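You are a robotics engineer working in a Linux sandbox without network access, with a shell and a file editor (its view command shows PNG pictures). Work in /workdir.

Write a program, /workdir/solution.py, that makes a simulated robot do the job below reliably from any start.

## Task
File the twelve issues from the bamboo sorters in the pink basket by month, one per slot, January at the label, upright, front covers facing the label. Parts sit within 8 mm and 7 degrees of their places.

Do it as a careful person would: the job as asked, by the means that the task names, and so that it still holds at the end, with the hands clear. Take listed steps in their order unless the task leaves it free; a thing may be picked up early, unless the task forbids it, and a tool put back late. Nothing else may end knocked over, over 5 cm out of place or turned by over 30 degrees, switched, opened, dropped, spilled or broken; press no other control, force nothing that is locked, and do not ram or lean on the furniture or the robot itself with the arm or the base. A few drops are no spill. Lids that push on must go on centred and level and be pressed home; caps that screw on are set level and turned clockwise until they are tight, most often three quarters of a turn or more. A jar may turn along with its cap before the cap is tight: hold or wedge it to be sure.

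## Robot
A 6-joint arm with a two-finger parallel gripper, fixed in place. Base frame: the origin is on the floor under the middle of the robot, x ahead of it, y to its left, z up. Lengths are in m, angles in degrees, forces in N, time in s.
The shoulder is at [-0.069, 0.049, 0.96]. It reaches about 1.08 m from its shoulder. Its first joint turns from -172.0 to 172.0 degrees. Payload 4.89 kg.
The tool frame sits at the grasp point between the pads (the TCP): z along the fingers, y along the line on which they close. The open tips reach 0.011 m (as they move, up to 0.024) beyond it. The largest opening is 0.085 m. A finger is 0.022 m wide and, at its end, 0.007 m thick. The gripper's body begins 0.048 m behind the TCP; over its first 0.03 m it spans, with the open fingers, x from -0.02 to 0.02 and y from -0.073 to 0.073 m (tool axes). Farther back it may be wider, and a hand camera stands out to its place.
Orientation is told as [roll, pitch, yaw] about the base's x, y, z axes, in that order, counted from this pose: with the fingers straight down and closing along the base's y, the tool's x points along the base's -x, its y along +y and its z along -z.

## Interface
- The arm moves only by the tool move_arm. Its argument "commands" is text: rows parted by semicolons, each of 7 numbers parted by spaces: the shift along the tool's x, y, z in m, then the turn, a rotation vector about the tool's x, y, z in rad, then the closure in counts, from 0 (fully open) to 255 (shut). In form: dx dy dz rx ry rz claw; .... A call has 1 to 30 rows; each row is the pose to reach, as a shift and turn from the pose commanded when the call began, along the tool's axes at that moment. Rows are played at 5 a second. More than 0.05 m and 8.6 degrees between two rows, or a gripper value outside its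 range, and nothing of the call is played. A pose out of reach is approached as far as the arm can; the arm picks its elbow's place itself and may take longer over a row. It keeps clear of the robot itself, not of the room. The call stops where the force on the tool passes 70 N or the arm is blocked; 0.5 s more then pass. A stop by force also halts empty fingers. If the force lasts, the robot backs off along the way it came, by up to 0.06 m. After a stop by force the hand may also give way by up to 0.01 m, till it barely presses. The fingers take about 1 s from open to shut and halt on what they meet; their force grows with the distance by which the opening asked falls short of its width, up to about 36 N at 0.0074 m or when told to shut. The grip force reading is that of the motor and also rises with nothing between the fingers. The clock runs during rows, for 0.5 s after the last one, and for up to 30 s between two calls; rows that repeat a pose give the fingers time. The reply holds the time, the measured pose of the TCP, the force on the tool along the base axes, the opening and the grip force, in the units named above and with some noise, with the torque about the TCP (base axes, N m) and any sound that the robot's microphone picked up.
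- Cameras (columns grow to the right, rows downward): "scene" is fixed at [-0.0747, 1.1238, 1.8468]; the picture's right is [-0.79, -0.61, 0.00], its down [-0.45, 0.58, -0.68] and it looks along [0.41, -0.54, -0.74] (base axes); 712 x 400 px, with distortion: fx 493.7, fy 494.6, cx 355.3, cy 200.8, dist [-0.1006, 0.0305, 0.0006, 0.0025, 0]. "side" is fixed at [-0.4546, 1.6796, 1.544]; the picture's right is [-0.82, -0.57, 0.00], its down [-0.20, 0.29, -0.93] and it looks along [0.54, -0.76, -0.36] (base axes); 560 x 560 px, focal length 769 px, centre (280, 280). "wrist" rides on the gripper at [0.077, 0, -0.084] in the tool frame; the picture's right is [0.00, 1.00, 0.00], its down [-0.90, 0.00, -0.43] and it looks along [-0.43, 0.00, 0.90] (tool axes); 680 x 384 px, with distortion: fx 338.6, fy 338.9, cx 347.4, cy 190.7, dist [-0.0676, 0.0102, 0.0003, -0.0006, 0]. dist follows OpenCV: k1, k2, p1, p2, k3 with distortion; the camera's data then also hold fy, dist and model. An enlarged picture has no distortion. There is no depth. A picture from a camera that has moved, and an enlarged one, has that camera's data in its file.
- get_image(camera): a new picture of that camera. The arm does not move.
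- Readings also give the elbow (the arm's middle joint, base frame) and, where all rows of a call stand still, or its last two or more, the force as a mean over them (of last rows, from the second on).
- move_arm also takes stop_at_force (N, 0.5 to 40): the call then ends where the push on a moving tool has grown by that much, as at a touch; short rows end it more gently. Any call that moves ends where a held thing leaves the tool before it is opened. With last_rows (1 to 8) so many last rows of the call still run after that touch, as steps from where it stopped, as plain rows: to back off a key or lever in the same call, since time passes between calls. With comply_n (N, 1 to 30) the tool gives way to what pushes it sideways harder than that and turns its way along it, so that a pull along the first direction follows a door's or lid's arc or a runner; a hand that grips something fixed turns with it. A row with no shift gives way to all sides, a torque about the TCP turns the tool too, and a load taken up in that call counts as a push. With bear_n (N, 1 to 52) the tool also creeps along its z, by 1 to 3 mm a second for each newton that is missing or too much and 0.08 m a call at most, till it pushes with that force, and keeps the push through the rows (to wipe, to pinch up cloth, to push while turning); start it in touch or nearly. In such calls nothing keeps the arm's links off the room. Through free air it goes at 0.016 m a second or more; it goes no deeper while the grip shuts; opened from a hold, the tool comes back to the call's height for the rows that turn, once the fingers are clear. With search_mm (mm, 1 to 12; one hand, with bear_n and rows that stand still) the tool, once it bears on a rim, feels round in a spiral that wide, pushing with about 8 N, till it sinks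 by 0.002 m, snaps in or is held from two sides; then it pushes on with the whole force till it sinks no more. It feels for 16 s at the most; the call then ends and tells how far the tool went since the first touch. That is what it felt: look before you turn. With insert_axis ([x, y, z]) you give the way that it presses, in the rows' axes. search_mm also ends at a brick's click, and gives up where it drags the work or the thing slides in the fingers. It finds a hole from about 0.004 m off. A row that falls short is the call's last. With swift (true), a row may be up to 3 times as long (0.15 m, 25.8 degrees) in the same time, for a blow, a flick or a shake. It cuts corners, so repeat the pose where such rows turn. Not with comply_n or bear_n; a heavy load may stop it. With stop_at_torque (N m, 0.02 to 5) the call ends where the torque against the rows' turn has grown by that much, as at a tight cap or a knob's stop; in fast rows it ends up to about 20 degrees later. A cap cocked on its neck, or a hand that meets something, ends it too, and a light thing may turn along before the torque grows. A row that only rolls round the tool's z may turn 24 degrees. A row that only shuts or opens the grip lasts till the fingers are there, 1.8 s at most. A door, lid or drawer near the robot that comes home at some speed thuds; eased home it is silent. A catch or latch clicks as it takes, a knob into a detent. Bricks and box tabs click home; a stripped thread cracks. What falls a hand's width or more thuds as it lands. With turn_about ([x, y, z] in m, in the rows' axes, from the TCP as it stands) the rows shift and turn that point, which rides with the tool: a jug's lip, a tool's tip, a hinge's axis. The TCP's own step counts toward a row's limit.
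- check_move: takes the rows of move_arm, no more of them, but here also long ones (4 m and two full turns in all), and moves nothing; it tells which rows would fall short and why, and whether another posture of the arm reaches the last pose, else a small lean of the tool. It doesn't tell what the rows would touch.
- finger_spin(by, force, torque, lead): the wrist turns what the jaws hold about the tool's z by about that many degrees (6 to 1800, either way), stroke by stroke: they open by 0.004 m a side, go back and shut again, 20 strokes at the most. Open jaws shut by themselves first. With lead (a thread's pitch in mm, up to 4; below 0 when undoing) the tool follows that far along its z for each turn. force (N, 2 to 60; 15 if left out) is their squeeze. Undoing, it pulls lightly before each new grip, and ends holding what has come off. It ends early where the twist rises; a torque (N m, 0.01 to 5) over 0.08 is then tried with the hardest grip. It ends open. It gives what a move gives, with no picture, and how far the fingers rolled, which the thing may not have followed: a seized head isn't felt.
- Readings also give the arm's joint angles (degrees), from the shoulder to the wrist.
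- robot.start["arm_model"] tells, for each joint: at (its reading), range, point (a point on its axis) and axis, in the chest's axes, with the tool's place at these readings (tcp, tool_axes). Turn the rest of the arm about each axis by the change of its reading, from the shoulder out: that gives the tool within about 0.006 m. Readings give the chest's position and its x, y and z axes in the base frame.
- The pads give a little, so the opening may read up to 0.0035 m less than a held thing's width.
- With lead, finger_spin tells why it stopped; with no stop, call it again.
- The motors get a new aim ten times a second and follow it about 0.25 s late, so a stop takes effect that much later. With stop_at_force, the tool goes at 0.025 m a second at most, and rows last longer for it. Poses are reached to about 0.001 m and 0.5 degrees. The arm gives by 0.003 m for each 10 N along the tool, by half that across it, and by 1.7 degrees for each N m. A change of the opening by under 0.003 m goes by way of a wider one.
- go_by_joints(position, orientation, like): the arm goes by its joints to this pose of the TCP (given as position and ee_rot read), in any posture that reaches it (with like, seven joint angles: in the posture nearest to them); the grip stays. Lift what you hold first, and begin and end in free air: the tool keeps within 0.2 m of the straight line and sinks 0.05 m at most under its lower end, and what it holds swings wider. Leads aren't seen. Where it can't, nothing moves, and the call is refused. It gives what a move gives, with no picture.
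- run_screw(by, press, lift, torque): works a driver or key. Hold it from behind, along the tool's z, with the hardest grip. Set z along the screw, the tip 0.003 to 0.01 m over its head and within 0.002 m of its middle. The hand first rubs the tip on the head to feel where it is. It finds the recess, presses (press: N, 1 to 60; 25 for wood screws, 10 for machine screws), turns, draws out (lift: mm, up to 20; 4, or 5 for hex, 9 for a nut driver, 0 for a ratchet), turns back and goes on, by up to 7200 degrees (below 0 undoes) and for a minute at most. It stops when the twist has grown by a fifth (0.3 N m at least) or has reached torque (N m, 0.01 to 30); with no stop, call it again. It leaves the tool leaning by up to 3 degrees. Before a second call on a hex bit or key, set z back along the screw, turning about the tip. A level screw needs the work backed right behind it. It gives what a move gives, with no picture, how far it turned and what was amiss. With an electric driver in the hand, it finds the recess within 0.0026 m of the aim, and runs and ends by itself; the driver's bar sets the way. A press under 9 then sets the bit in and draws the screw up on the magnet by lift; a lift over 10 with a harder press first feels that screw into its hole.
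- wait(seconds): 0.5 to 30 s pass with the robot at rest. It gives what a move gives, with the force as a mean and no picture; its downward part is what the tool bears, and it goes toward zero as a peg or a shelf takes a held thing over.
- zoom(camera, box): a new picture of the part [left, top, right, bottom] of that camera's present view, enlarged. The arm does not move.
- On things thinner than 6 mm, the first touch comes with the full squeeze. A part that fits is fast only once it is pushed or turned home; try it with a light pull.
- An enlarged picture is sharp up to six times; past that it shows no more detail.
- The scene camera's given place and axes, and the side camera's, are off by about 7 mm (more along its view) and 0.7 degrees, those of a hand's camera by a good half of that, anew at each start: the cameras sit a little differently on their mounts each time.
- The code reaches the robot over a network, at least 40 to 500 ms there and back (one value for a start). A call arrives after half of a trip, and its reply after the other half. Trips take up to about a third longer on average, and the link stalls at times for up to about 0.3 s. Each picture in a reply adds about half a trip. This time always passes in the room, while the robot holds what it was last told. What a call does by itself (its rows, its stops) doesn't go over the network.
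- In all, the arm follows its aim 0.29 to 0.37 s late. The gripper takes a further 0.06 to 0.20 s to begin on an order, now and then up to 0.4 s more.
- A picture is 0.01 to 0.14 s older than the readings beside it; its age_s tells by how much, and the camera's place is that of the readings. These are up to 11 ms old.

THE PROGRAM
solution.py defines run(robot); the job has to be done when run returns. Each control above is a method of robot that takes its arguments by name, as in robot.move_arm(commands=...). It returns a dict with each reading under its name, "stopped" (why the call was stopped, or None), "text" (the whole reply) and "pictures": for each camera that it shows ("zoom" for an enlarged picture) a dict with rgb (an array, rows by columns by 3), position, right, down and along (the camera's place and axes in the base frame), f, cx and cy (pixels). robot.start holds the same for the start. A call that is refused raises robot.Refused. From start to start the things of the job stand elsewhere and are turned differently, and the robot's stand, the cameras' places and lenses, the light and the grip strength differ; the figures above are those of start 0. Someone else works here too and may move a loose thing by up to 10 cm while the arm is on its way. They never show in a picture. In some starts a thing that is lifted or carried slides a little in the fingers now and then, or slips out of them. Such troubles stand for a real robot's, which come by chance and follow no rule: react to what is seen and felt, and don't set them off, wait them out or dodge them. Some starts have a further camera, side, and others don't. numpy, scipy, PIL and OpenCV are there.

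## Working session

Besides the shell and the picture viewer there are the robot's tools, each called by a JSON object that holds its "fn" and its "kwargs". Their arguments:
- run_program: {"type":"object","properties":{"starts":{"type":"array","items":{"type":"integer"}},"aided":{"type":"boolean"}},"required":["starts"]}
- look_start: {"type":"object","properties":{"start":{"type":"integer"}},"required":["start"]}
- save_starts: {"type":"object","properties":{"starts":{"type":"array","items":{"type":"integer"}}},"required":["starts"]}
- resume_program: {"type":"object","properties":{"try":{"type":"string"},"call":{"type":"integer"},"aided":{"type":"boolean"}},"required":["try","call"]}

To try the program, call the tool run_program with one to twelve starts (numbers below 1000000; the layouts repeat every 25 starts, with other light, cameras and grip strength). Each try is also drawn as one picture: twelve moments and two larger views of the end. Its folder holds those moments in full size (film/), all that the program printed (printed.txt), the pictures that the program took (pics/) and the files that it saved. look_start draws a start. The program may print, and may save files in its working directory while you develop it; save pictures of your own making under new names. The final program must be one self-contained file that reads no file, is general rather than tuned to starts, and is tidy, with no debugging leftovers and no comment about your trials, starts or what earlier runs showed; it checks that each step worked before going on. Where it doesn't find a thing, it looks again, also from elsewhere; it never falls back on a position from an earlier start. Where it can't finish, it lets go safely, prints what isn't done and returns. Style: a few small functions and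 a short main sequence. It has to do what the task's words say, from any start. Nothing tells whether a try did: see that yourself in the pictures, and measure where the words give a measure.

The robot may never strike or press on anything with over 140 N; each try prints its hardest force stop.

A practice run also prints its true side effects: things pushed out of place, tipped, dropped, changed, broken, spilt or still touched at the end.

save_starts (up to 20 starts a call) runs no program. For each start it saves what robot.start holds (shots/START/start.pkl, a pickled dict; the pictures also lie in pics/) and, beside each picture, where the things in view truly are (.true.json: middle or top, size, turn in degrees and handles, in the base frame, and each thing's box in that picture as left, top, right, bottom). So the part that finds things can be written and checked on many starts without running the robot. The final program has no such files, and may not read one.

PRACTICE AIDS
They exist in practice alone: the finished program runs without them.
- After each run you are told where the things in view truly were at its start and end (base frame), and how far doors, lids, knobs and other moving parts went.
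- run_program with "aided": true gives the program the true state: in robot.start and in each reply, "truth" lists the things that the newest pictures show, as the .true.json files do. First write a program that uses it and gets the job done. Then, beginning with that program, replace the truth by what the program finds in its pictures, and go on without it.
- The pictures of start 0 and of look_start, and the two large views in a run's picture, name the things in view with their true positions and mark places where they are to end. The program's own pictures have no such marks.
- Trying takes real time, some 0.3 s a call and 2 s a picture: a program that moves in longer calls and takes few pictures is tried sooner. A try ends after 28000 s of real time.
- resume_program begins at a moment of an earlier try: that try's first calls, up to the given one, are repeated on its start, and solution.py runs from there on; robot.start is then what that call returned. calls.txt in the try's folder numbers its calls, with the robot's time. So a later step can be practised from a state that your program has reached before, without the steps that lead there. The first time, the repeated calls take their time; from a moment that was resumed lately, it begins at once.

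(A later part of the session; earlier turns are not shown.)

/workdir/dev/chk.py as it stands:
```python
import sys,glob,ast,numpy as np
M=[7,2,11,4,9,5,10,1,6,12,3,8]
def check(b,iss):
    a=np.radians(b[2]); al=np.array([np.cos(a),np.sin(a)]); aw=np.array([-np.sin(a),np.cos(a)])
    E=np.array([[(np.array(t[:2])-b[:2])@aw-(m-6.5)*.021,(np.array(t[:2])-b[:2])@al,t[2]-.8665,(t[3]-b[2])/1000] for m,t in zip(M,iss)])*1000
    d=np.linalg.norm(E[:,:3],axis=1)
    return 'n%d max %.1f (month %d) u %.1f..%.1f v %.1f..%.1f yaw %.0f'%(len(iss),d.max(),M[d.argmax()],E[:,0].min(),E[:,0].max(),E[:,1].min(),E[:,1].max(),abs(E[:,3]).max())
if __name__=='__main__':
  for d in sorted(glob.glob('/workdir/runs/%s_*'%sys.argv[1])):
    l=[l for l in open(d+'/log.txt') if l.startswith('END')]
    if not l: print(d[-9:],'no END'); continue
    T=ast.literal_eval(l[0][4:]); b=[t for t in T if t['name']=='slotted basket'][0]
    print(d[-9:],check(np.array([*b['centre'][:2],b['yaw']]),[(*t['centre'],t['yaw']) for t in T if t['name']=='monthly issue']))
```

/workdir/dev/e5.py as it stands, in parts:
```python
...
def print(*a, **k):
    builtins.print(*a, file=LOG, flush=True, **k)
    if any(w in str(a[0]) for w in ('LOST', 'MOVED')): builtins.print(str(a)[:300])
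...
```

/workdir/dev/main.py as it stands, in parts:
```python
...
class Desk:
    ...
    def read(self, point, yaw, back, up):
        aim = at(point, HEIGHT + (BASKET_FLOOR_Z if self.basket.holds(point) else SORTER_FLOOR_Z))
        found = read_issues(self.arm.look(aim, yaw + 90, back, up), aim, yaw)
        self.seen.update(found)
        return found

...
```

{"fn": "run_program", "kwargs": {"starts": [12,13,14,15,16,17,18,19,20,21,22,23]}}

```text
start 12: the program ran to its end; ended at 986 s after 399 calls; force stops 0; side effects: none; picture: runs/021_start12/film.png
truly, at the start (base frame, m): slotted basket middle [0.523, 0.576, 0.769], turned -46.0 degrees; monthly issue middle [0.228, 0.662, 0.87], turned -43.0 degrees; monthly issue middle [0.253, 0.685, 0.87], turned -43.0 degrees; monthly issue middle [0.276, 0.71, 0.87], turned 137.0 degrees; monthly issue middle [0.297, 0.737, 0.87], turned 137.0 degrees; monthly issue middle [0.324, 0.758, 0.87], turned -43.0 degrees; monthly issue middle [0.345, 0.785, 0.87], turned -43.0 degrees; monthly issue middle [0.611, 0.261, 0.87], turned -44.0 degrees; monthly issue middle [0.634, 0.285, 0.87], turned -44.0 degrees; monthly issue middle [0.662, 0.306, 0.87], turned 136.0 degrees; monthly issue middle [0.686, 0.33, 0.87], turned -44.0 degrees; monthly issue middle [0.709, 0.355, 0.87], turned -44.0 degrees; monthly issue middle [0.731, 0.381, 0.87], turned -44.0 degrees; bamboo sorter middle [0.29, 0.725, 0.757], turned -43.0 degrees
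truly, at the end (base frame, m): slotted basket middle [0.523, 0.576, 0.769], turned -46.0 degrees; monthly issue middle [0.534, 0.584, 0.866], turned -46.0 degrees; monthly issue middle [0.458, 0.512, 0.866], turned -46.0 degrees; monthly issue middle [0.593, 0.645, 0.866], turned -46.0 degrees; monthly issue middle [0.486, 0.542, 0.867], turned -46.0 degrees; monthly issue middle [0.564, 0.613, 0.867], turned -46.0 degrees; monthly issue middle [0.504, 0.554, 0.866], turned -46.0 degrees; monthly issue middle [0.578, 0.628, 0.867], turned -46.0 degrees; monthly issue middle [0.439, 0.496, 0.866], turned -46.0 degrees; monthly issue middle [0.516, 0.572, 0.867], turned -46.0 degrees; monthly issue middle [0.609, 0.658, 0.866], turned -46.0 degrees; monthly issue middle [0.471, 0.523, 0.866], turned -46.0 degrees; monthly issue middle [0.548, 0.599, 0.867], turned -46.0 degrees
truly, parts that move: front half of issue eighteen turns from 0 (shut) to 178 (open) degrees: -0 at the start, -0 to -0 on the way, -0 at the end; parcel scale tare button slides from 0 (shut) to 2 (open) mm: -0 at the start, -0 to -0 on the way, -0 at the end
All twelve are filed.

start 13: the program ran to its end; ended at 956 s after 423 calls; force stops 0; side effects: none; picture: runs/021_start13/film.png
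truly, at the start (base frame, m): slotted basket middle [0.513, 0.601, 0.769], turned -47.0 degrees; monthly issue middle [0.243, 0.721, 0.87], turned -45.0 degrees; monthly issue middle [0.269, 0.743, 0.87], turned -45.0 degrees; monthly issue middle [0.293, 0.767, 0.87], turned 135.0 degrees; monthly issue middle [0.315, 0.793, 0.87], turned 135.0 degrees; monthly issue middle [0.343, 0.813, 0.87], turned -45.0 degrees; monthly issue middle [0.365, 0.839, 0.87], turned -45.0 degrees; monthly issue middle [0.644, 0.327, 0.87], turned -53.0 degrees; monthly issue middle [0.672, 0.347, 0.87], turned -53.0 degrees; monthly issue middle [0.703, 0.362, 0.87], turned 127.0 degrees; monthly issue middle [0.73, 0.383, 0.87], turned -53.0 degrees; monthly issue middle [0.757, 0.403, 0.87], turned -53.0 degrees; monthly issue middle [0.783, 0.426, 0.87], turned -53.0 degrees
truly, at the end (base frame, m): slotted basket middle [0.512, 0.6, 0.769], turned -47.0 degrees; monthly issue middle [0.521, 0.611, 0.866], turned -47.0 degrees; monthly issue middle [0.443, 0.539, 0.867], turned -47.0 degrees; monthly issue middle [0.584, 0.667, 0.866], turned -47.0 degrees; monthly issue middle [0.476, 0.567, 0.866], turned -47.0 degrees; monthly issue middle [0.551, 0.638, 0.867], turned -47.0 degrees; monthly issue middle [0.489, 0.582, 0.867], turned -47.0 degrees; monthly issue middle [0.568, 0.652, 0.867], turned -47.0 degrees; monthly issue middle [0.427, 0.521, 0.866], turned -47.0 degrees; monthly issue middle [0.506, 0.595, 0.867], turned -47.0 degrees; monthly issue middle [0.599, 0.68, 0.867], turned -47.0 degrees; monthly issue middle [0.459, 0.553, 0.867], turned -47.0 degrees; monthly issue middle [0.537, 0.624, 0.867], turned -47.0 degrees
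truly, parts that move: front half of issue eighteen turns from 0 (shut) to 178 (open) degrees: -0 at the start, -0 to -0 on the way, -0 at the end; parcel scale tare button slides from 0 (shut) to 2 (open) mm: -0 at the start, -0 to -0 on the way, -0 at the end
All twelve are filed.

start 14: the program ran to its end; ended at 1024 s after 432 calls; force stops 0; side effects: none; picture: runs/021_start14/film.png
truly, at the start (base frame, m): slotted basket middle [0.476, 0.568, 0.769], turned -48.0 degrees; monthly issue middle [0.208, 0.686, 0.87], turned -45.0 degrees; monthly issue middle [0.234, 0.708, 0.87], turned -45.0 degrees; monthly issue middle [0.258, 0.732, 0.87], turned 135.0 degrees; monthly issue middle [0.28, 0.758, 0.87], turned 135.0 degrees; monthly issue middle [0.308, 0.778, 0.87], turned -45.0 degrees; monthly issue middle [0.33, 0.804, 0.87], turned -45.0 degrees; monthly issue middle [0.592, 0.312, 0.87], turned -51.0 degrees; monthly issue middle [0.618, 0.334, 0.87], turned -51.0 degrees; monthly issue middle [0.648, 0.351, 0.87], turned 129.0 degrees; monthly issue middle [0.675, 0.372, 0.87], turned -51.0 degrees; monthly issue middle [0.701, 0.394, 0.87], turned -51.0 degrees; monthly issue middle [0.726, 0.417, 0.87], turned -51.0 degrees; bamboo sorter middle [0.272, 0.746, 0.757], turned -45.0 degrees
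truly, at the end (base frame, m): slotted basket middle [0.476, 0.568, 0.769], turned -48.0 degrees; monthly issue middle [0.486, 0.577, 0.866], turned -48.0 degrees; monthly issue middle [0.407, 0.507, 0.867], turned -48.0 degrees; monthly issue middle [0.548, 0.633, 0.867], turned -48.0 degrees; monthly issue middle [0.439, 0.536, 0.866], turned -48.0 degrees; monthly issue middle [0.517, 0.606, 0.866], turned -48.0 degrees; monthly issue middle [0.454, 0.549, 0.867], turned -48.0 degrees; monthly issue middle [0.533, 0.62, 0.866], turned -48.0 degrees; monthly issue middle [0.393, 0.492, 0.867], turned -48.0 degrees; monthly issue middle [0.471, 0.563, 0.866], turned -48.0 degrees; monthly issue middle [0.563, 0.648, 0.867], turned -48.0 degrees; monthly issue middle [0.424, 0.521, 0.866], turned -48.0 degrees; monthly issue middle [0.5, 0.592, 0.867], turned -48.0 degrees
truly, parts that move: parcel scale tare button slides from 0 (shut) to 2 (open) mm: -0 at the start, -0 to -0 on the way, -0 at the end; front half of issue eighteen turns from 0 (shut) to 178 (open) degrees: -0 at the start, -0 to -0 on the way, -0 at the end
March slipped out of the fingers.
February slipped out of the fingers.
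All twelve are filed.

start 15: the program ran to its end; ended at 931 s after 417 calls; force stops 0; side effects: none; picture: runs/021_start15/film.png
truly, at the start (base frame, m): slotted basket middle [0.453, 0.544, 0.769], turned -45.0 degrees; monthly issue middle [0.172, 0.65, 0.87], turned -45.0 degrees; monthly issue middle [0.198, 0.672, 0.87], turned -45.0 degrees; monthly issue middle [0.222, 0.696, 0.87], turned 135.0 degrees; monthly issue middle [0.244, 0.722, 0.87], turned 135.0 degrees; monthly issue middle [0.273, 0.742, 0.87], turned -45.0 degrees; monthly issue middle [0.295, 0.768, 0.87], turned -45.0 degrees; monthly issue middle [0.604, 0.233, 0.87], turned -28.0 degrees; monthly issue middle [0.62, 0.263, 0.87], turned -28.0 degrees; monthly issue middle [0.641, 0.29, 0.87], turned 152.0 degrees; monthly issue middle [0.657, 0.32, 0.87], turned -28.0 degrees; monthly issue middle [0.673, 0.35, 0.87], turned -28.0 degrees; monthly issue middle [0.687, 0.381, 0.87], turned -28.0 degrees; bamboo sorter middle [0.645, 0.303, 0.757], turned -28.0 degrees
truly, at the end (base frame, m): slotted basket middle [0.453, 0.544, 0.769], turned -45.0 degrees; monthly issue middle [0.463, 0.554, 0.866], turned -45.0 degrees; monthly issue middle [0.388, 0.48, 0.866], turned -45.0 degrees; monthly issue middle [0.521, 0.614, 0.866], turned -45.0 degrees; monthly issue middle [0.416, 0.51, 0.867], turned -45.0 degrees; monthly issue middle [0.492, 0.584, 0.866], turned -45.0 degrees; monthly issue middle [0.433, 0.525, 0.866], turned -45.0 degrees; monthly issue middle [0.507, 0.599, 0.866], turned -45.0 degrees; monthly issue middle [0.374, 0.464, 0.866], turned -45.0 degrees; monthly issue middle [0.446, 0.54, 0.867], turned -45.0 degrees; monthly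 issue middle [0.537, 0.627, 0.866], turned -45.0 degrees; monthly issue middle [0.402, 0.496, 0.867], turned -45.0 degrees; monthly issue middle [0.477, 0.569, 0.866], turned -45.0 degrees
truly, parts that move: parcel scale tare button slides from 0 (shut) to 2 (open) mm: -0 at the start, -0 to -0 on the way, -0 at the end; front half of issue eighteen turns from 0 (shut) to 178 (open) degrees: -0 at the start, -0 to -0 on the way, -0 at the end
December slipped out of the fingers.
All twelve are filed.

start 16: the program ran to its end; ended at 980 s after 399 calls; force stops 0; side effects: none; picture: runs/021_start16/film.png
truly, at the start (base frame, m): slotted basket middle [0.503, 0.537, 0.769], turned -44.0 degrees; monthly issue middle [0.243, 0.65, 0.87], turned -45.0 degrees; monthly issue middle [0.269, 0.672, 0.87], turned -45.0 degrees; monthly issue middle [0.293, 0.696, 0.87], turned 135.0 degrees; monthly issue middle [0.315, 0.722, 0.87], turned 135.0 degrees; monthly issue middle [0.343, 0.742, 0.87], turned -45.0 degrees; monthly issue middle [0.365, 0.768, 0.87], turned -45.0 degrees; monthly issue middle [0.649, 0.252, 0.87], turned -43.0 degrees; monthly issue middle [0.672, 0.277, 0.87], turned -43.0 degrees; monthly issue middle [0.7, 0.298, 0.87], turned 137.0 degrees; monthly issue middle [0.723, 0.323, 0.87], turned -43.0 degrees; monthly issue middle [0.746, 0.348, 0.87], turned -43.0 degrees; monthly issue middle [0.767, 0.375, 0.87], turned -43.0 degrees; bamboo sorter middle [0.308, 0.711, 0.757], turned -45.0 degrees
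truly, at the end (base frame, m): slotted basket middle [0.502, 0.537, 0.769], turned -44.0 degrees; monthly issue middle [0.509, 0.544, 0.866], turned -44.0 degrees; monthly issue middle [0.435, 0.469, 0.866], turned -44.0 degrees; monthly issue middle [0.571, 0.606, 0.866], turned -44.0 degrees; monthly issue middle [0.468, 0.501, 0.867], turned -44.0 degrees; monthly issue middle [0.543, 0.576, 0.866], turned -44.0 degrees; monthly issue middle [0.482, 0.516, 0.867], turned -44.0 degrees; monthly issue middle [0.556, 0.591, 0.866], turned -44.0 degrees; monthly issue middle [0.423, 0.453, 0.866], turned -44.0 degrees; monthly issue middle [0.498, 0.531, 0.866], turned -44.0 degrees; monthly issue middle [0.585, 0.623, 0.866], turned -44.0 degrees; monthly issue middle [0.453, 0.485, 0.867], turned -44.0 degrees; monthly issue middle [0.528, 0.56, 0.866], turned -44.0 degrees
truly, parts that move: front half of issue eighteen turns from 0 (shut) to 178 (open) degrees: -0 at the start, -0 to -0 on the way, -0 at the end; parcel scale tare button slides from 0 (shut) to 2 (open) mm: -0 at the start, -0 to -0 on the way, -0 at the end
All twelve are filed.

start 17: the program ran to its end; ended at 1066 s after 428 calls; force stops 0; side effects: none; picture: runs/021_start17/film.png
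truly, at the start (base frame, m): slotted basket middle [0.509, 0.598, 0.769], turned -46.0 degrees; monthly issue middle [0.239, 0.724, 0.87], turned -48.0 degrees; monthly issue middle [0.267, 0.745, 0.87], turned -48.0 degrees; monthly issue middle [0.292, 0.767, 0.87], turned 132.0 degrees; monthly issue middle [0.316, 0.792, 0.87], turned 132.0 degrees; monthly issue middle [0.345, 0.81, 0.87], turned -48.0 degrees; monthly issue middle [0.368, 0.835, 0.87], turned -48.0 degrees; monthly issue middle [0.635, 0.331, 0.87], turned -52.0 degrees; monthly issue middle [0.661, 0.352, 0.87], turned -52.0 degrees; monthly issue middle [0.692, 0.368, 0.87], turned 128.0 degrees; monthly issue middle [0.719, 0.389, 0.87], turned -52.0 degrees; monthly issue middle [0.745, 0.41, 0.87], turned -52.0 degrees; monthly issue middle [0.77, 0.434, 0.87], turned -52.0 degrees
truly, at the end (base frame, m): slotted basket middle [0.509, 0.598, 0.769], turned -46.0 degrees; monthly issue middle [0.52, 0.607, 0.866], turned -46.0 degrees; monthly issue middle [0.443, 0.535, 0.867], turned -46.0 degrees; monthly issue middle [0.581, 0.664, 0.867], turned -46.0 degrees; monthly issue middle [0.475, 0.563, 0.866], turned -46.0 degrees; monthly issue middle [0.549, 0.637, 0.866], turned -46.0 degrees; monthly issue middle [0.487, 0.58, 0.866], turned -46.0 degrees; monthly issue middle [0.565, 0.65, 0.866], turned -46.0 degrees; monthly issue middle [0.425, 0.517, 0.866], turned -46.0 degrees; monthly issue middle [0.504, 0.593, 0.866], turned -46.0 degrees; monthly issue middle [0.594, 0.68, 0.867], turned -46.0 degrees; monthly issue middle [0.459, 0.548, 0.867], turned -46.0 degrees; monthly issue middle [0.534, 0.621, 0.866], turned -46.0 degrees
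truly, parts that move: parcel scale tare button slides from 0 (shut) to 2 (open) mm: -0 at the start, -0 to -0 on the way, -0 at the end; front half of issue eighteen turns from 0 (shut) to 178 (open) degrees: -0 at the start, -0 to -0 on the way, -0 at the end
October slipped out of the fingers.
June slipped out of the fingers.
All twelve are filed.

start 18: the program ran to its end; ended at 1025 s after 423 calls; force stops 0; side effects: none; picture: runs/021_start18/film.png
truly, at the start (base frame, m): slotted basket middle [0.586, 0.561, 0.769], turned -46.0 degrees; monthly issue middle [0.291, 0.672, 0.87], turned -52.0 degrees; monthly issue middle [0.32, 0.691, 0.87], turned -52.0 degrees; monthly issue middle [0.347, 0.712, 0.87], turned 128.0 degrees; monthly issue middle [0.371, 0.735, 0.87], turned 128.0 degrees; monthly issue middle [0.402, 0.752, 0.87], turned -52.0 degrees; monthly issue middle [0.426, 0.775, 0.87], turned -52.0 degrees; monthly issue middle [0.7, 0.247, 0.87], turned -38.0 degrees; monthly issue middle [0.721, 0.273, 0.87], turned -38.0 degrees; monthly issue middle [0.747, 0.296, 0.87], turned 142.0 degrees; monthly issue middle [0.768, 0.323, 0.87], turned -38.0 degrees; monthly issue middle [0.789, 0.35, 0.87], turned -38.0 degrees; monthly issue middle [0.807, 0.379, 0.87], turned -38.0 degrees; bamboo sorter middle [0.753, 0.309, 0.757], turned -38.0 degrees
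truly, at the end (base frame, m): slotted basket middle [0.582, 0.558, 0.769], turned -46.0 degrees; monthly issue middle [0.593, 0.567, 0.866], turned -46.0 degrees; monthly issue middle [0.517, 0.494, 0.866], turned -46.0 degrees; monthly issue middle [0.654, 0.623, 0.867], turned -46.0 degrees; monthly issue middle [0.546, 0.524, 0.866], turned -46.0 degrees; monthly issue middle [0.623, 0.595, 0.867], turned -46.0 degrees; monthly issue middle [0.561, 0.539, 0.866], turned -46.0 degrees; monthly issue middle [0.638, 0.61, 0.866], turned -46.0 degrees; monthly issue middle [0.498, 0.478, 0.866], turned -46.0 degrees; monthly issue middle [0.577, 0.551, 0.867], turned -46.0 degrees; monthly issue middle [0.669, 0.639, 0.866], turned -46.0 degrees; monthly issue middle [0.53, 0.509, 0.867], turned -46.0 degrees; monthly issue middle [0.605, 0.583, 0.867], turned -46.0 degrees
truly, parts that move: parcel scale tare button slides from 0 (shut) to 2 (open) mm: -0 at the start, -0 to -0 on the way, -0 at the end; front half of issue eighteen turns from 0 (shut) to 178 (open) degrees: -0 at the start, -0 to -0 on the way, -0 at the end
All twelve are filed.

start 19: the program ran to its end; ended at 870 s after 399 calls; force stops 0; side effects: none; picture: runs/021_start19/film.png
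truly, at the start (base frame, m): slotted basket middle [0.494, 0.589, 0.769], turned -49.0 degrees; monthly issue middle [0.206, 0.685, 0.87], turned -41.0 degrees; monthly issue middle [0.23, 0.709, 0.87], turned -41.0 degrees; monthly issue middle [0.252, 0.735, 0.87], turned 139.0 degrees; monthly issue middle [0.272, 0.763, 0.87], turned 139.0 degrees; monthly issue middle [0.299, 0.785, 0.87], turned -41.0 degrees; monthly issue middle [0.319, 0.812, 0.87], turned -41.0 degrees; monthly issue middle [0.6, 0.306, 0.87], turned -50.0 degrees; monthly issue middle [0.627, 0.328, 0.87], turned -50.0 degrees; monthly issue middle [0.656, 0.345, 0.87], turned 130.0 degrees; monthly issue middle [0.683, 0.367, 0.87], turned -50.0 degrees; monthly issue middle [0.709, 0.389, 0.87], turned -50.0 degrees; monthly issue middle [0.733, 0.413, 0.87], turned -50.0 degrees; bamboo sorter middle [0.265, 0.75, 0.757], turned -41.0 degrees
truly, at the end (base frame, m): slotted basket middle [0.494, 0.589, 0.769], turned -49.0 degrees; monthly issue middle [0.504, 0.598, 0.867], turned -48.0 degrees; monthly issue middle [0.426, 0.529, 0.866], turned -49.0 degrees; monthly issue middle [0.566, 0.656, 0.866], turned -48.0 degrees; monthly issue middle [0.456, 0.558, 0.867], turned -49.0 degrees; monthly issue middle [0.534, 0.623, 0.866], turned -48.0 degrees; monthly issue middle [0.474, 0.57, 0.866], turned -48.0 degrees; monthly issue middle [0.551, 0.64, 0.866], turned -48.0 degrees; monthly issue middle [0.408, 0.512, 0.866], turned -49.0 degrees; monthly issue middle [0.488, 0.585, 0.867], turned -48.0 degrees; monthly issue middle [0.582, 0.668, 0.867], turned -49.0 degrees; monthly issue middle [0.442, 0.541, 0.867], turned -48.0 degrees; monthly issue middle [0.519, 0.612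, 0.867], turned -48.0 degrees
truly, parts that move: front half of issue eighteen turns from 0 (shut) to 178 (open) degrees: -0 at the start, -0 to -0 on the way, -0 at the end; parcel scale tare button slides from 0 (shut) to 2 (open) mm: -0 at the start, -0 to -0 on the way, -0 at the end
All twelve are filed.

start 20: the program ran to its end; ended at 1079 s after 441 calls; force stops 0; side effects: none; picture: runs/021_start20/film.png
truly, at the start (base frame, m): slotted basket middle [0.483, 0.648, 0.769], turned -45.0 degrees; monthly issue middle [0.172, 0.721, 0.87], turned -45.0 degrees; monthly issue middle [0.198, 0.743, 0.87], turned -45.0 degrees; monthly issue middle [0.222, 0.767, 0.87], turned 135.0 degrees; monthly issue middle [0.244, 0.793, 0.87], turned 135.0 degrees; monthly issue middle [0.272, 0.813, 0.87], turned -45.0 degrees; monthly issue middle [0.294, 0.839, 0.87], turned -45.0 degrees; monthly issue middle [0.565, 0.345, 0.87], turned -62.0 degrees; monthly issue middle [0.595, 0.361, 0.87], turned -62.0 degrees; monthly issue middle [0.628, 0.371, 0.87], turned 118.0 degrees; monthly issue middle [0.658, 0.387, 0.87], turned -62.0 degrees; monthly issue middle [0.688, 0.403, 0.87], turned -62.0 degrees; monthly issue middle [0.717, 0.422, 0.87], turned -62.0 degrees
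truly, at the end (base frame, m): slotted basket middle [0.478, 0.647, 0.769], turned -45.0 degrees; monthly issue middle [0.487, 0.656, 0.867], turned -45.0 degrees; monthly issue middle [0.412, 0.579, 0.866], turned -45.0 degrees; monthly issue middle [0.545, 0.717, 0.866], turned -45.0 degrees; monthly issue middle [0.443, 0.612, 0.866], turned -45.0 degrees; monthly issue middle [0.516, 0.686, 0.867], turned -45.0 degrees; monthly issue middle [0.458, 0.627, 0.866], turned -45.0 degrees; monthly issue middle [0.532, 0.701, 0.866], turned -45.0 degrees; monthly issue middle [0.396, 0.564, 0.866], turned -45.0 degrees; monthly issue middle [0.47, 0.644, 0.867], turned -45.0 degrees; monthly issue middle [0.561, 0.73, 0.867], turned -45.0 degrees; monthly issue middle [0.429, 0.597, 0.866], turned -45.0 degrees; monthly issue middle [0.502, 0.672, 0.866], turned -45.0 degrees
truly, parts that move: front half of issue eighteen turns from 0 (shut) to 178 (open) degrees: -0 at the start, -0 to -0 on the way, -0 at the end; parcel scale tare button slides from 0 (shut) to 2 (open) mm: -0 at the start, -0 to -0 on the way, -0 at the end
All twelve are filed.

start 21: the program ran to its end; ended at 1033 s after 409 calls; force stops 0; side effects: none; picture: runs/021_start21/film.png
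truly, at the start (base frame, m): slotted basket middle [0.48, 0.558, 0.769], turned -41.0 degrees; monthly issue middle [0.163, 0.661, 0.87], turned -46.0 degrees; monthly issue middle [0.189, 0.683, 0.87], turned -46.0 degrees; monthly issue middle [0.214, 0.706, 0.87], turned 134.0 degrees; monthly issue middle [0.236, 0.732, 0.87], turned 134.0 degrees; monthly issue middle [0.265, 0.751, 0.87], turned -46.0 degrees; monthly issue middle [0.287, 0.777, 0.87], turned -46.0 degrees; monthly issue middle [0.549, 0.25, 0.87], turned -50.0 degrees; monthly issue middle [0.575, 0.272, 0.87], turned -50.0 degrees; monthly issue middle [0.605, 0.29, 0.87], turned 130.0 degrees; monthly issue middle [0.631, 0.312, 0.87], turned -50.0 degrees; monthly issue middle [0.657, 0.334, 0.87], turned -50.0 degrees; monthly issue middle [0.681, 0.358, 0.87], turned -50.0 degrees; bamboo sorter middle [0.228, 0.72, 0.757], turned -46.0 degrees
truly, at the end (base frame, m): slotted basket middle [0.48, 0.558, 0.769], turned -41.0 degrees; monthly issue middle [0.49, 0.566, 0.867], turned -41.0 degrees; monthly issue middle [0.418, 0.49, 0.867], turned -41.0 degrees; monthly issue middle [0.544, 0.631, 0.867], turned -41.0 degrees; monthly issue middle [0.448, 0.52, 0.866], turned -41.0 degrees; monthly issue middle [0.515, 0.599, 0.867], turned -41.0 degrees; monthly issue middle [0.461, 0.537, 0.866], turned -41.0 degrees; monthly issue middle [0.531, 0.616, 0.866], turned -41.0 degrees; monthly issue middle [0.405, 0.469, 0.866], turned -41.0 degrees; monthly issue middle [0.475, 0.553, 0.866], turned -41.0 degrees; monthly issue middle [0.557, 0.648, 0.866], turned -41.0 degrees; monthly issue middle [0.433, 0.504, 0.867], turned -41.0 degrees; monthly issue middle [0.503, 0.583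, 0.866], turned -41.0 degrees
truly, parts that move: front half of issue eighteen turns from 0 (shut) to 178 (open) degrees: -0 at the start, -0 to -0 on the way, -0 at the end; front half of issue sixteen turns from 0 (shut) to 178 (open) degrees: -0 at the start, -0 to -0 on the way, -0 at the end; parcel scale tare button slides from 0 (shut) to 2 (open) mm: -0 at the start, -0 to -0 on the way, -0 at the end
April was not gripped.
All twelve are filed.

start 22: the program ran to its end; ended at 1124 s after 471 calls; force stops 0; side effects: none; picture: runs/021_start22/film.png
truly, at the start (base frame, m): slotted basket middle [0.496, 0.583, 0.769], turned -42.0 degrees; monthly issue middle [0.208, 0.686, 0.87], turned -45.0 degrees; monthly issue middle [0.234, 0.708, 0.87], turned -45.0 degrees; monthly issue middle [0.258, 0.732, 0.87], turned 135.0 degrees; monthly issue middle [0.28, 0.758, 0.87], turned 135.0 degrees; monthly issue middle [0.308, 0.778, 0.87], turned -45.0 degrees; monthly issue middle [0.33, 0.804, 0.87], turned -45.0 degrees; monthly issue middle [0.587, 0.298, 0.87], turned -44.0 degrees; monthly issue middle [0.611, 0.322, 0.87], turned -44.0 degrees; monthly issue middle [0.639, 0.342, 0.87], turned 136.0 degrees; monthly issue middle [0.662, 0.367, 0.87], turned -44.0 degrees; monthly issue middle [0.686, 0.391, 0.87], turned -44.0 degrees; monthly issue middle [0.707, 0.418, 0.87], turned -44.0 degrees
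truly, at the end (base frame, m): slotted basket middle [0.496, 0.583, 0.769], turned -42.0 degrees; monthly issue middle [0.504, 0.593, 0.867], turned -42.0 degrees; monthly issue middle [0.436, 0.515, 0.866], turned -42.0 degrees; monthly issue middle [0.562, 0.655, 0.866], turned -42.0 degrees; monthly issue middle [0.463, 0.547, 0.866], turned -42.0 degrees; monthly issue middle [0.535, 0.623, 0.866], turned -42.0 degrees; monthly issue middle [0.473, 0.557, 0.867], turned -42.0 degrees; monthly issue middle [0.546, 0.64, 0.867], turned -42.0 degrees; monthly issue middle [0.419, 0.496, 0.866], turned -42.0 degrees; monthly issue middle [0.491, 0.578, 0.866], turned -42.0 degrees; monthly issue middle [0.575, 0.67, 0.867], turned -42.0 degrees; monthly issue middle [0.449, 0.531, 0.866], turned -42.0 degrees; monthly issue middle [0.519, 0.608, 0.867], turned -42.0 degrees
truly, parts that move: front half of issue eighteen turns from 0 (shut) to 178 (open) degrees: -0 at the start, -0 to -0 on the way, -0 at the end; parcel scale tare button slides from 0 (shut) to 2 (open) mm: -0 at the start, -0 to -0 on the way, -0 at the end
Not filed: May

start 23: the program ran to its end; ended at 880 s after 399 calls; force stops 0; side effects: none; picture: runs/021_start23/film.png
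truly, at the start (base frame, m): slotted basket middle [0.457, 0.629, 0.769], turned -43.0 degrees; monthly issue middle [0.172, 0.721, 0.87], turned -45.0 degrees; monthly issue middle [0.198, 0.743, 0.87], turned -45.0 degrees; monthly issue middle [0.222, 0.767, 0.87], turned 135.0 degrees; monthly issue middle [0.244, 0.793, 0.87], turned 135.0 degrees; monthly issue middle [0.273, 0.813, 0.87], turned -45.0 degrees; monthly issue middle [0.295, 0.839, 0.87], turned -45.0 degrees; monthly issue middle [0.545, 0.343, 0.87], turned -44.0 degrees; monthly issue middle [0.569, 0.367, 0.87], turned -44.0 degrees; monthly issue middle [0.597, 0.388, 0.87], turned 136.0 degrees; monthly issue middle [0.621, 0.412, 0.87], turned -44.0 degrees; monthly issue middle [0.645, 0.436, 0.87], turned -44.0 degrees; monthly issue middle [0.666, 0.463, 0.87], turned -44.0 degrees; bamboo sorter middle [0.604, 0.399, 0.757], turned -44.0 degrees
truly, at the end (base frame, m): slotted basket middle [0.457, 0.629, 0.769], turned -43.0 degrees; monthly issue middle [0.468, 0.638, 0.866], turned -43.0 degrees; monthly issue middle [0.395, 0.562, 0.867], turned -43.0 degrees; monthly issue middle [0.522, 0.701, 0.867], turned -43.0 degrees; monthly issue middle [0.422, 0.595, 0.866], turned -43.0 degrees; monthly issue middle [0.492, 0.668, 0.866], turned -43.0 degrees; monthly issue middle [0.437, 0.608, 0.867], turned -43.0 degrees; monthly issue middle [0.51, 0.683, 0.867], turned -43.0 degrees; monthly issue middle [0.38, 0.543, 0.866], turned -43.0 degrees; monthly issue middle [0.451, 0.624, 0.866], turned -43.0 degrees; monthly issue middle [0.539, 0.715, 0.866], turned -43.0 degrees; monthly issue middle [0.407, 0.575, 0.866], turned -43.0 degrees; monthly issue middle [0.481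, 0.652, 0.867], turned -43.0 degrees
truly, parts that move: parcel scale tare button slides from 0 (shut) to 2 (open) mm: -0 at the start, -0 to -0 on the way, -0 at the end; front half of issue eighteen turns from 0 (shut) to 178 (open) degrees: -0 at the start, -0 to -0 on the way, -0 at the end
All twelve are filed.
```

```bash
cd /workdir; cat > dev/e21.py <<'E'
import sys; sys.path.insert(0,'/workdir/dev')
from chk import check
import numpy as np
D='''12 523 576 -46|534 584 458 512 593 645 486 542 564 613 504 554 578 628 439 496 516 572 609 658 471 523 548 599
13 512 600 -47|521 611 443 539 584 667 476 567 551 638 489 582 568 652 427 521 506 595 599 680 459 553 537 624
14 476 568 -48|486 577 407 507 548 633 439 536 517 606 454 549 533 620 393 492 471 563 563 648 424 521 500 592
15 453 544 -45|463 554 388 480 521 614 416 510 492 584 433 525 507 599 374 464 446 540 537 627 402 496 477 569
16 502 537 -44|509 544 435 469 571 606 468 501 543 576 482 516 556 591 423 453 498 531 585 623 453 485 528 560
17 509 598 -46|520 607 443 535 581 664 475 563 549 637 487 580 565 650 425 517 504 593 594 680 459 548 534 621
18 582 558 -46|593 567 517 494 654 623 546 524 623 595 561 539 638 610 498 478 577 551 669 639 530 509 605 583
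19 494 589 -49|504 598 426 529 566 656 456 558 534 623 474 570 551 640 408 512 488 585 582 668 442 541 519 612
20 478 647 -45|487 656 412 579 545 717 443 612 516 686 458 627 532 701 396 564 470 644 561 730 429 597 502 672
21 480 558 -41|490 566 418 490 544 631 448 520 515 599 461 537 531 616 405 469 475 553 557 648 433 504 503 583
22 496 583 -42|504 593 436 515 562 655 463 547 535 623 473 557 546 640 419 496 491 578 575 670 449 531 519 608
23 457 629 -43|468 638 395 562 522 701 422 595 492 668 437 608 510 683 380 543 451 624 539 715 407 575 481 652'''
if __name__=='__main__':
  for l in (open(sys.argv[1]).read().strip() if len(sys.argv)>1 else D).split('\n'):
    a,b=l.split('|'); s,x,y,w=map(float,a.split()); P=np.array(b.split(),float).reshape(12,2)/1000
    print(int(s),check(np.array([x/1000,y/1000,w]),[(*p,0.8665,w) for p in P]))
E
python3 dev/e21.py; ls runs/021_start22 runs/021_start22/pics | tail -30
```

```text
12 n12 max 3.9 (month 11) u -0.7..3.8 v -2.0..2.6 yaw 0
13 n12 max 4.1 (month 7) u -0.5..3.9 v -2.5..0.8 yaw 0
14 n12 max 3.7 (month 4) u 2.4..3.7 v -1.8..0.9 yaw 0
15 n12 max 4.1 (month 3) u 2.3..3.9 v -2.1..0.7 yaw 0
16 n12 max 4.7 (month 9) u -1.0..4.0 v -1.0..2.7 yaw 0
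17 n12 max 4.0 (month 4) u -1.2..3.7 v -2.3..2.5 yaw 0
18 n12 max 4.1 (month 11) u -0.5..3.7 v -2.0..3.3 yaw 0
19 n12 max 5.0 (month 11) u -0.0..3.9 v -3.3..2.1 yaw 0
20 n12 max 4.5 (month 6) u -1.2..3.5 v -3.5..1.4 yaw 0
21 n12 max 3.8 (month 10) u -0.9..3.7 v -2.2..2.3 yaw 0
22 n12 max 4.0 (month 9) u -3.2..3.8 v -1.0..2.2 yaw 0
23 n12 max 4.5 (month 4) u -0.1..3.8 v -2.4..2.3 yaw 0
478_wrist.json
478_wrist.png
481_wrist.json
481_wrist.png
484_wrist.json
484_wrist.png
487_wrist.json
487_wrist.png
491_wrist.json
491_wrist.png
494_wrist.json
494_wrist.png
497_wrist.json
497_wrist.png
500_wrist.json
500_wrist.png
503_wrist.json
503_wrist.png
507_wrist.json
507_wrist.png
510_wrist.json
510_wrist.png
513_wrist.json
513_wrist.png
516_wrist.json
516_wrist.png
519_wrist.json
519_wrist.png
523_wrist.json
523_wrist.png
```

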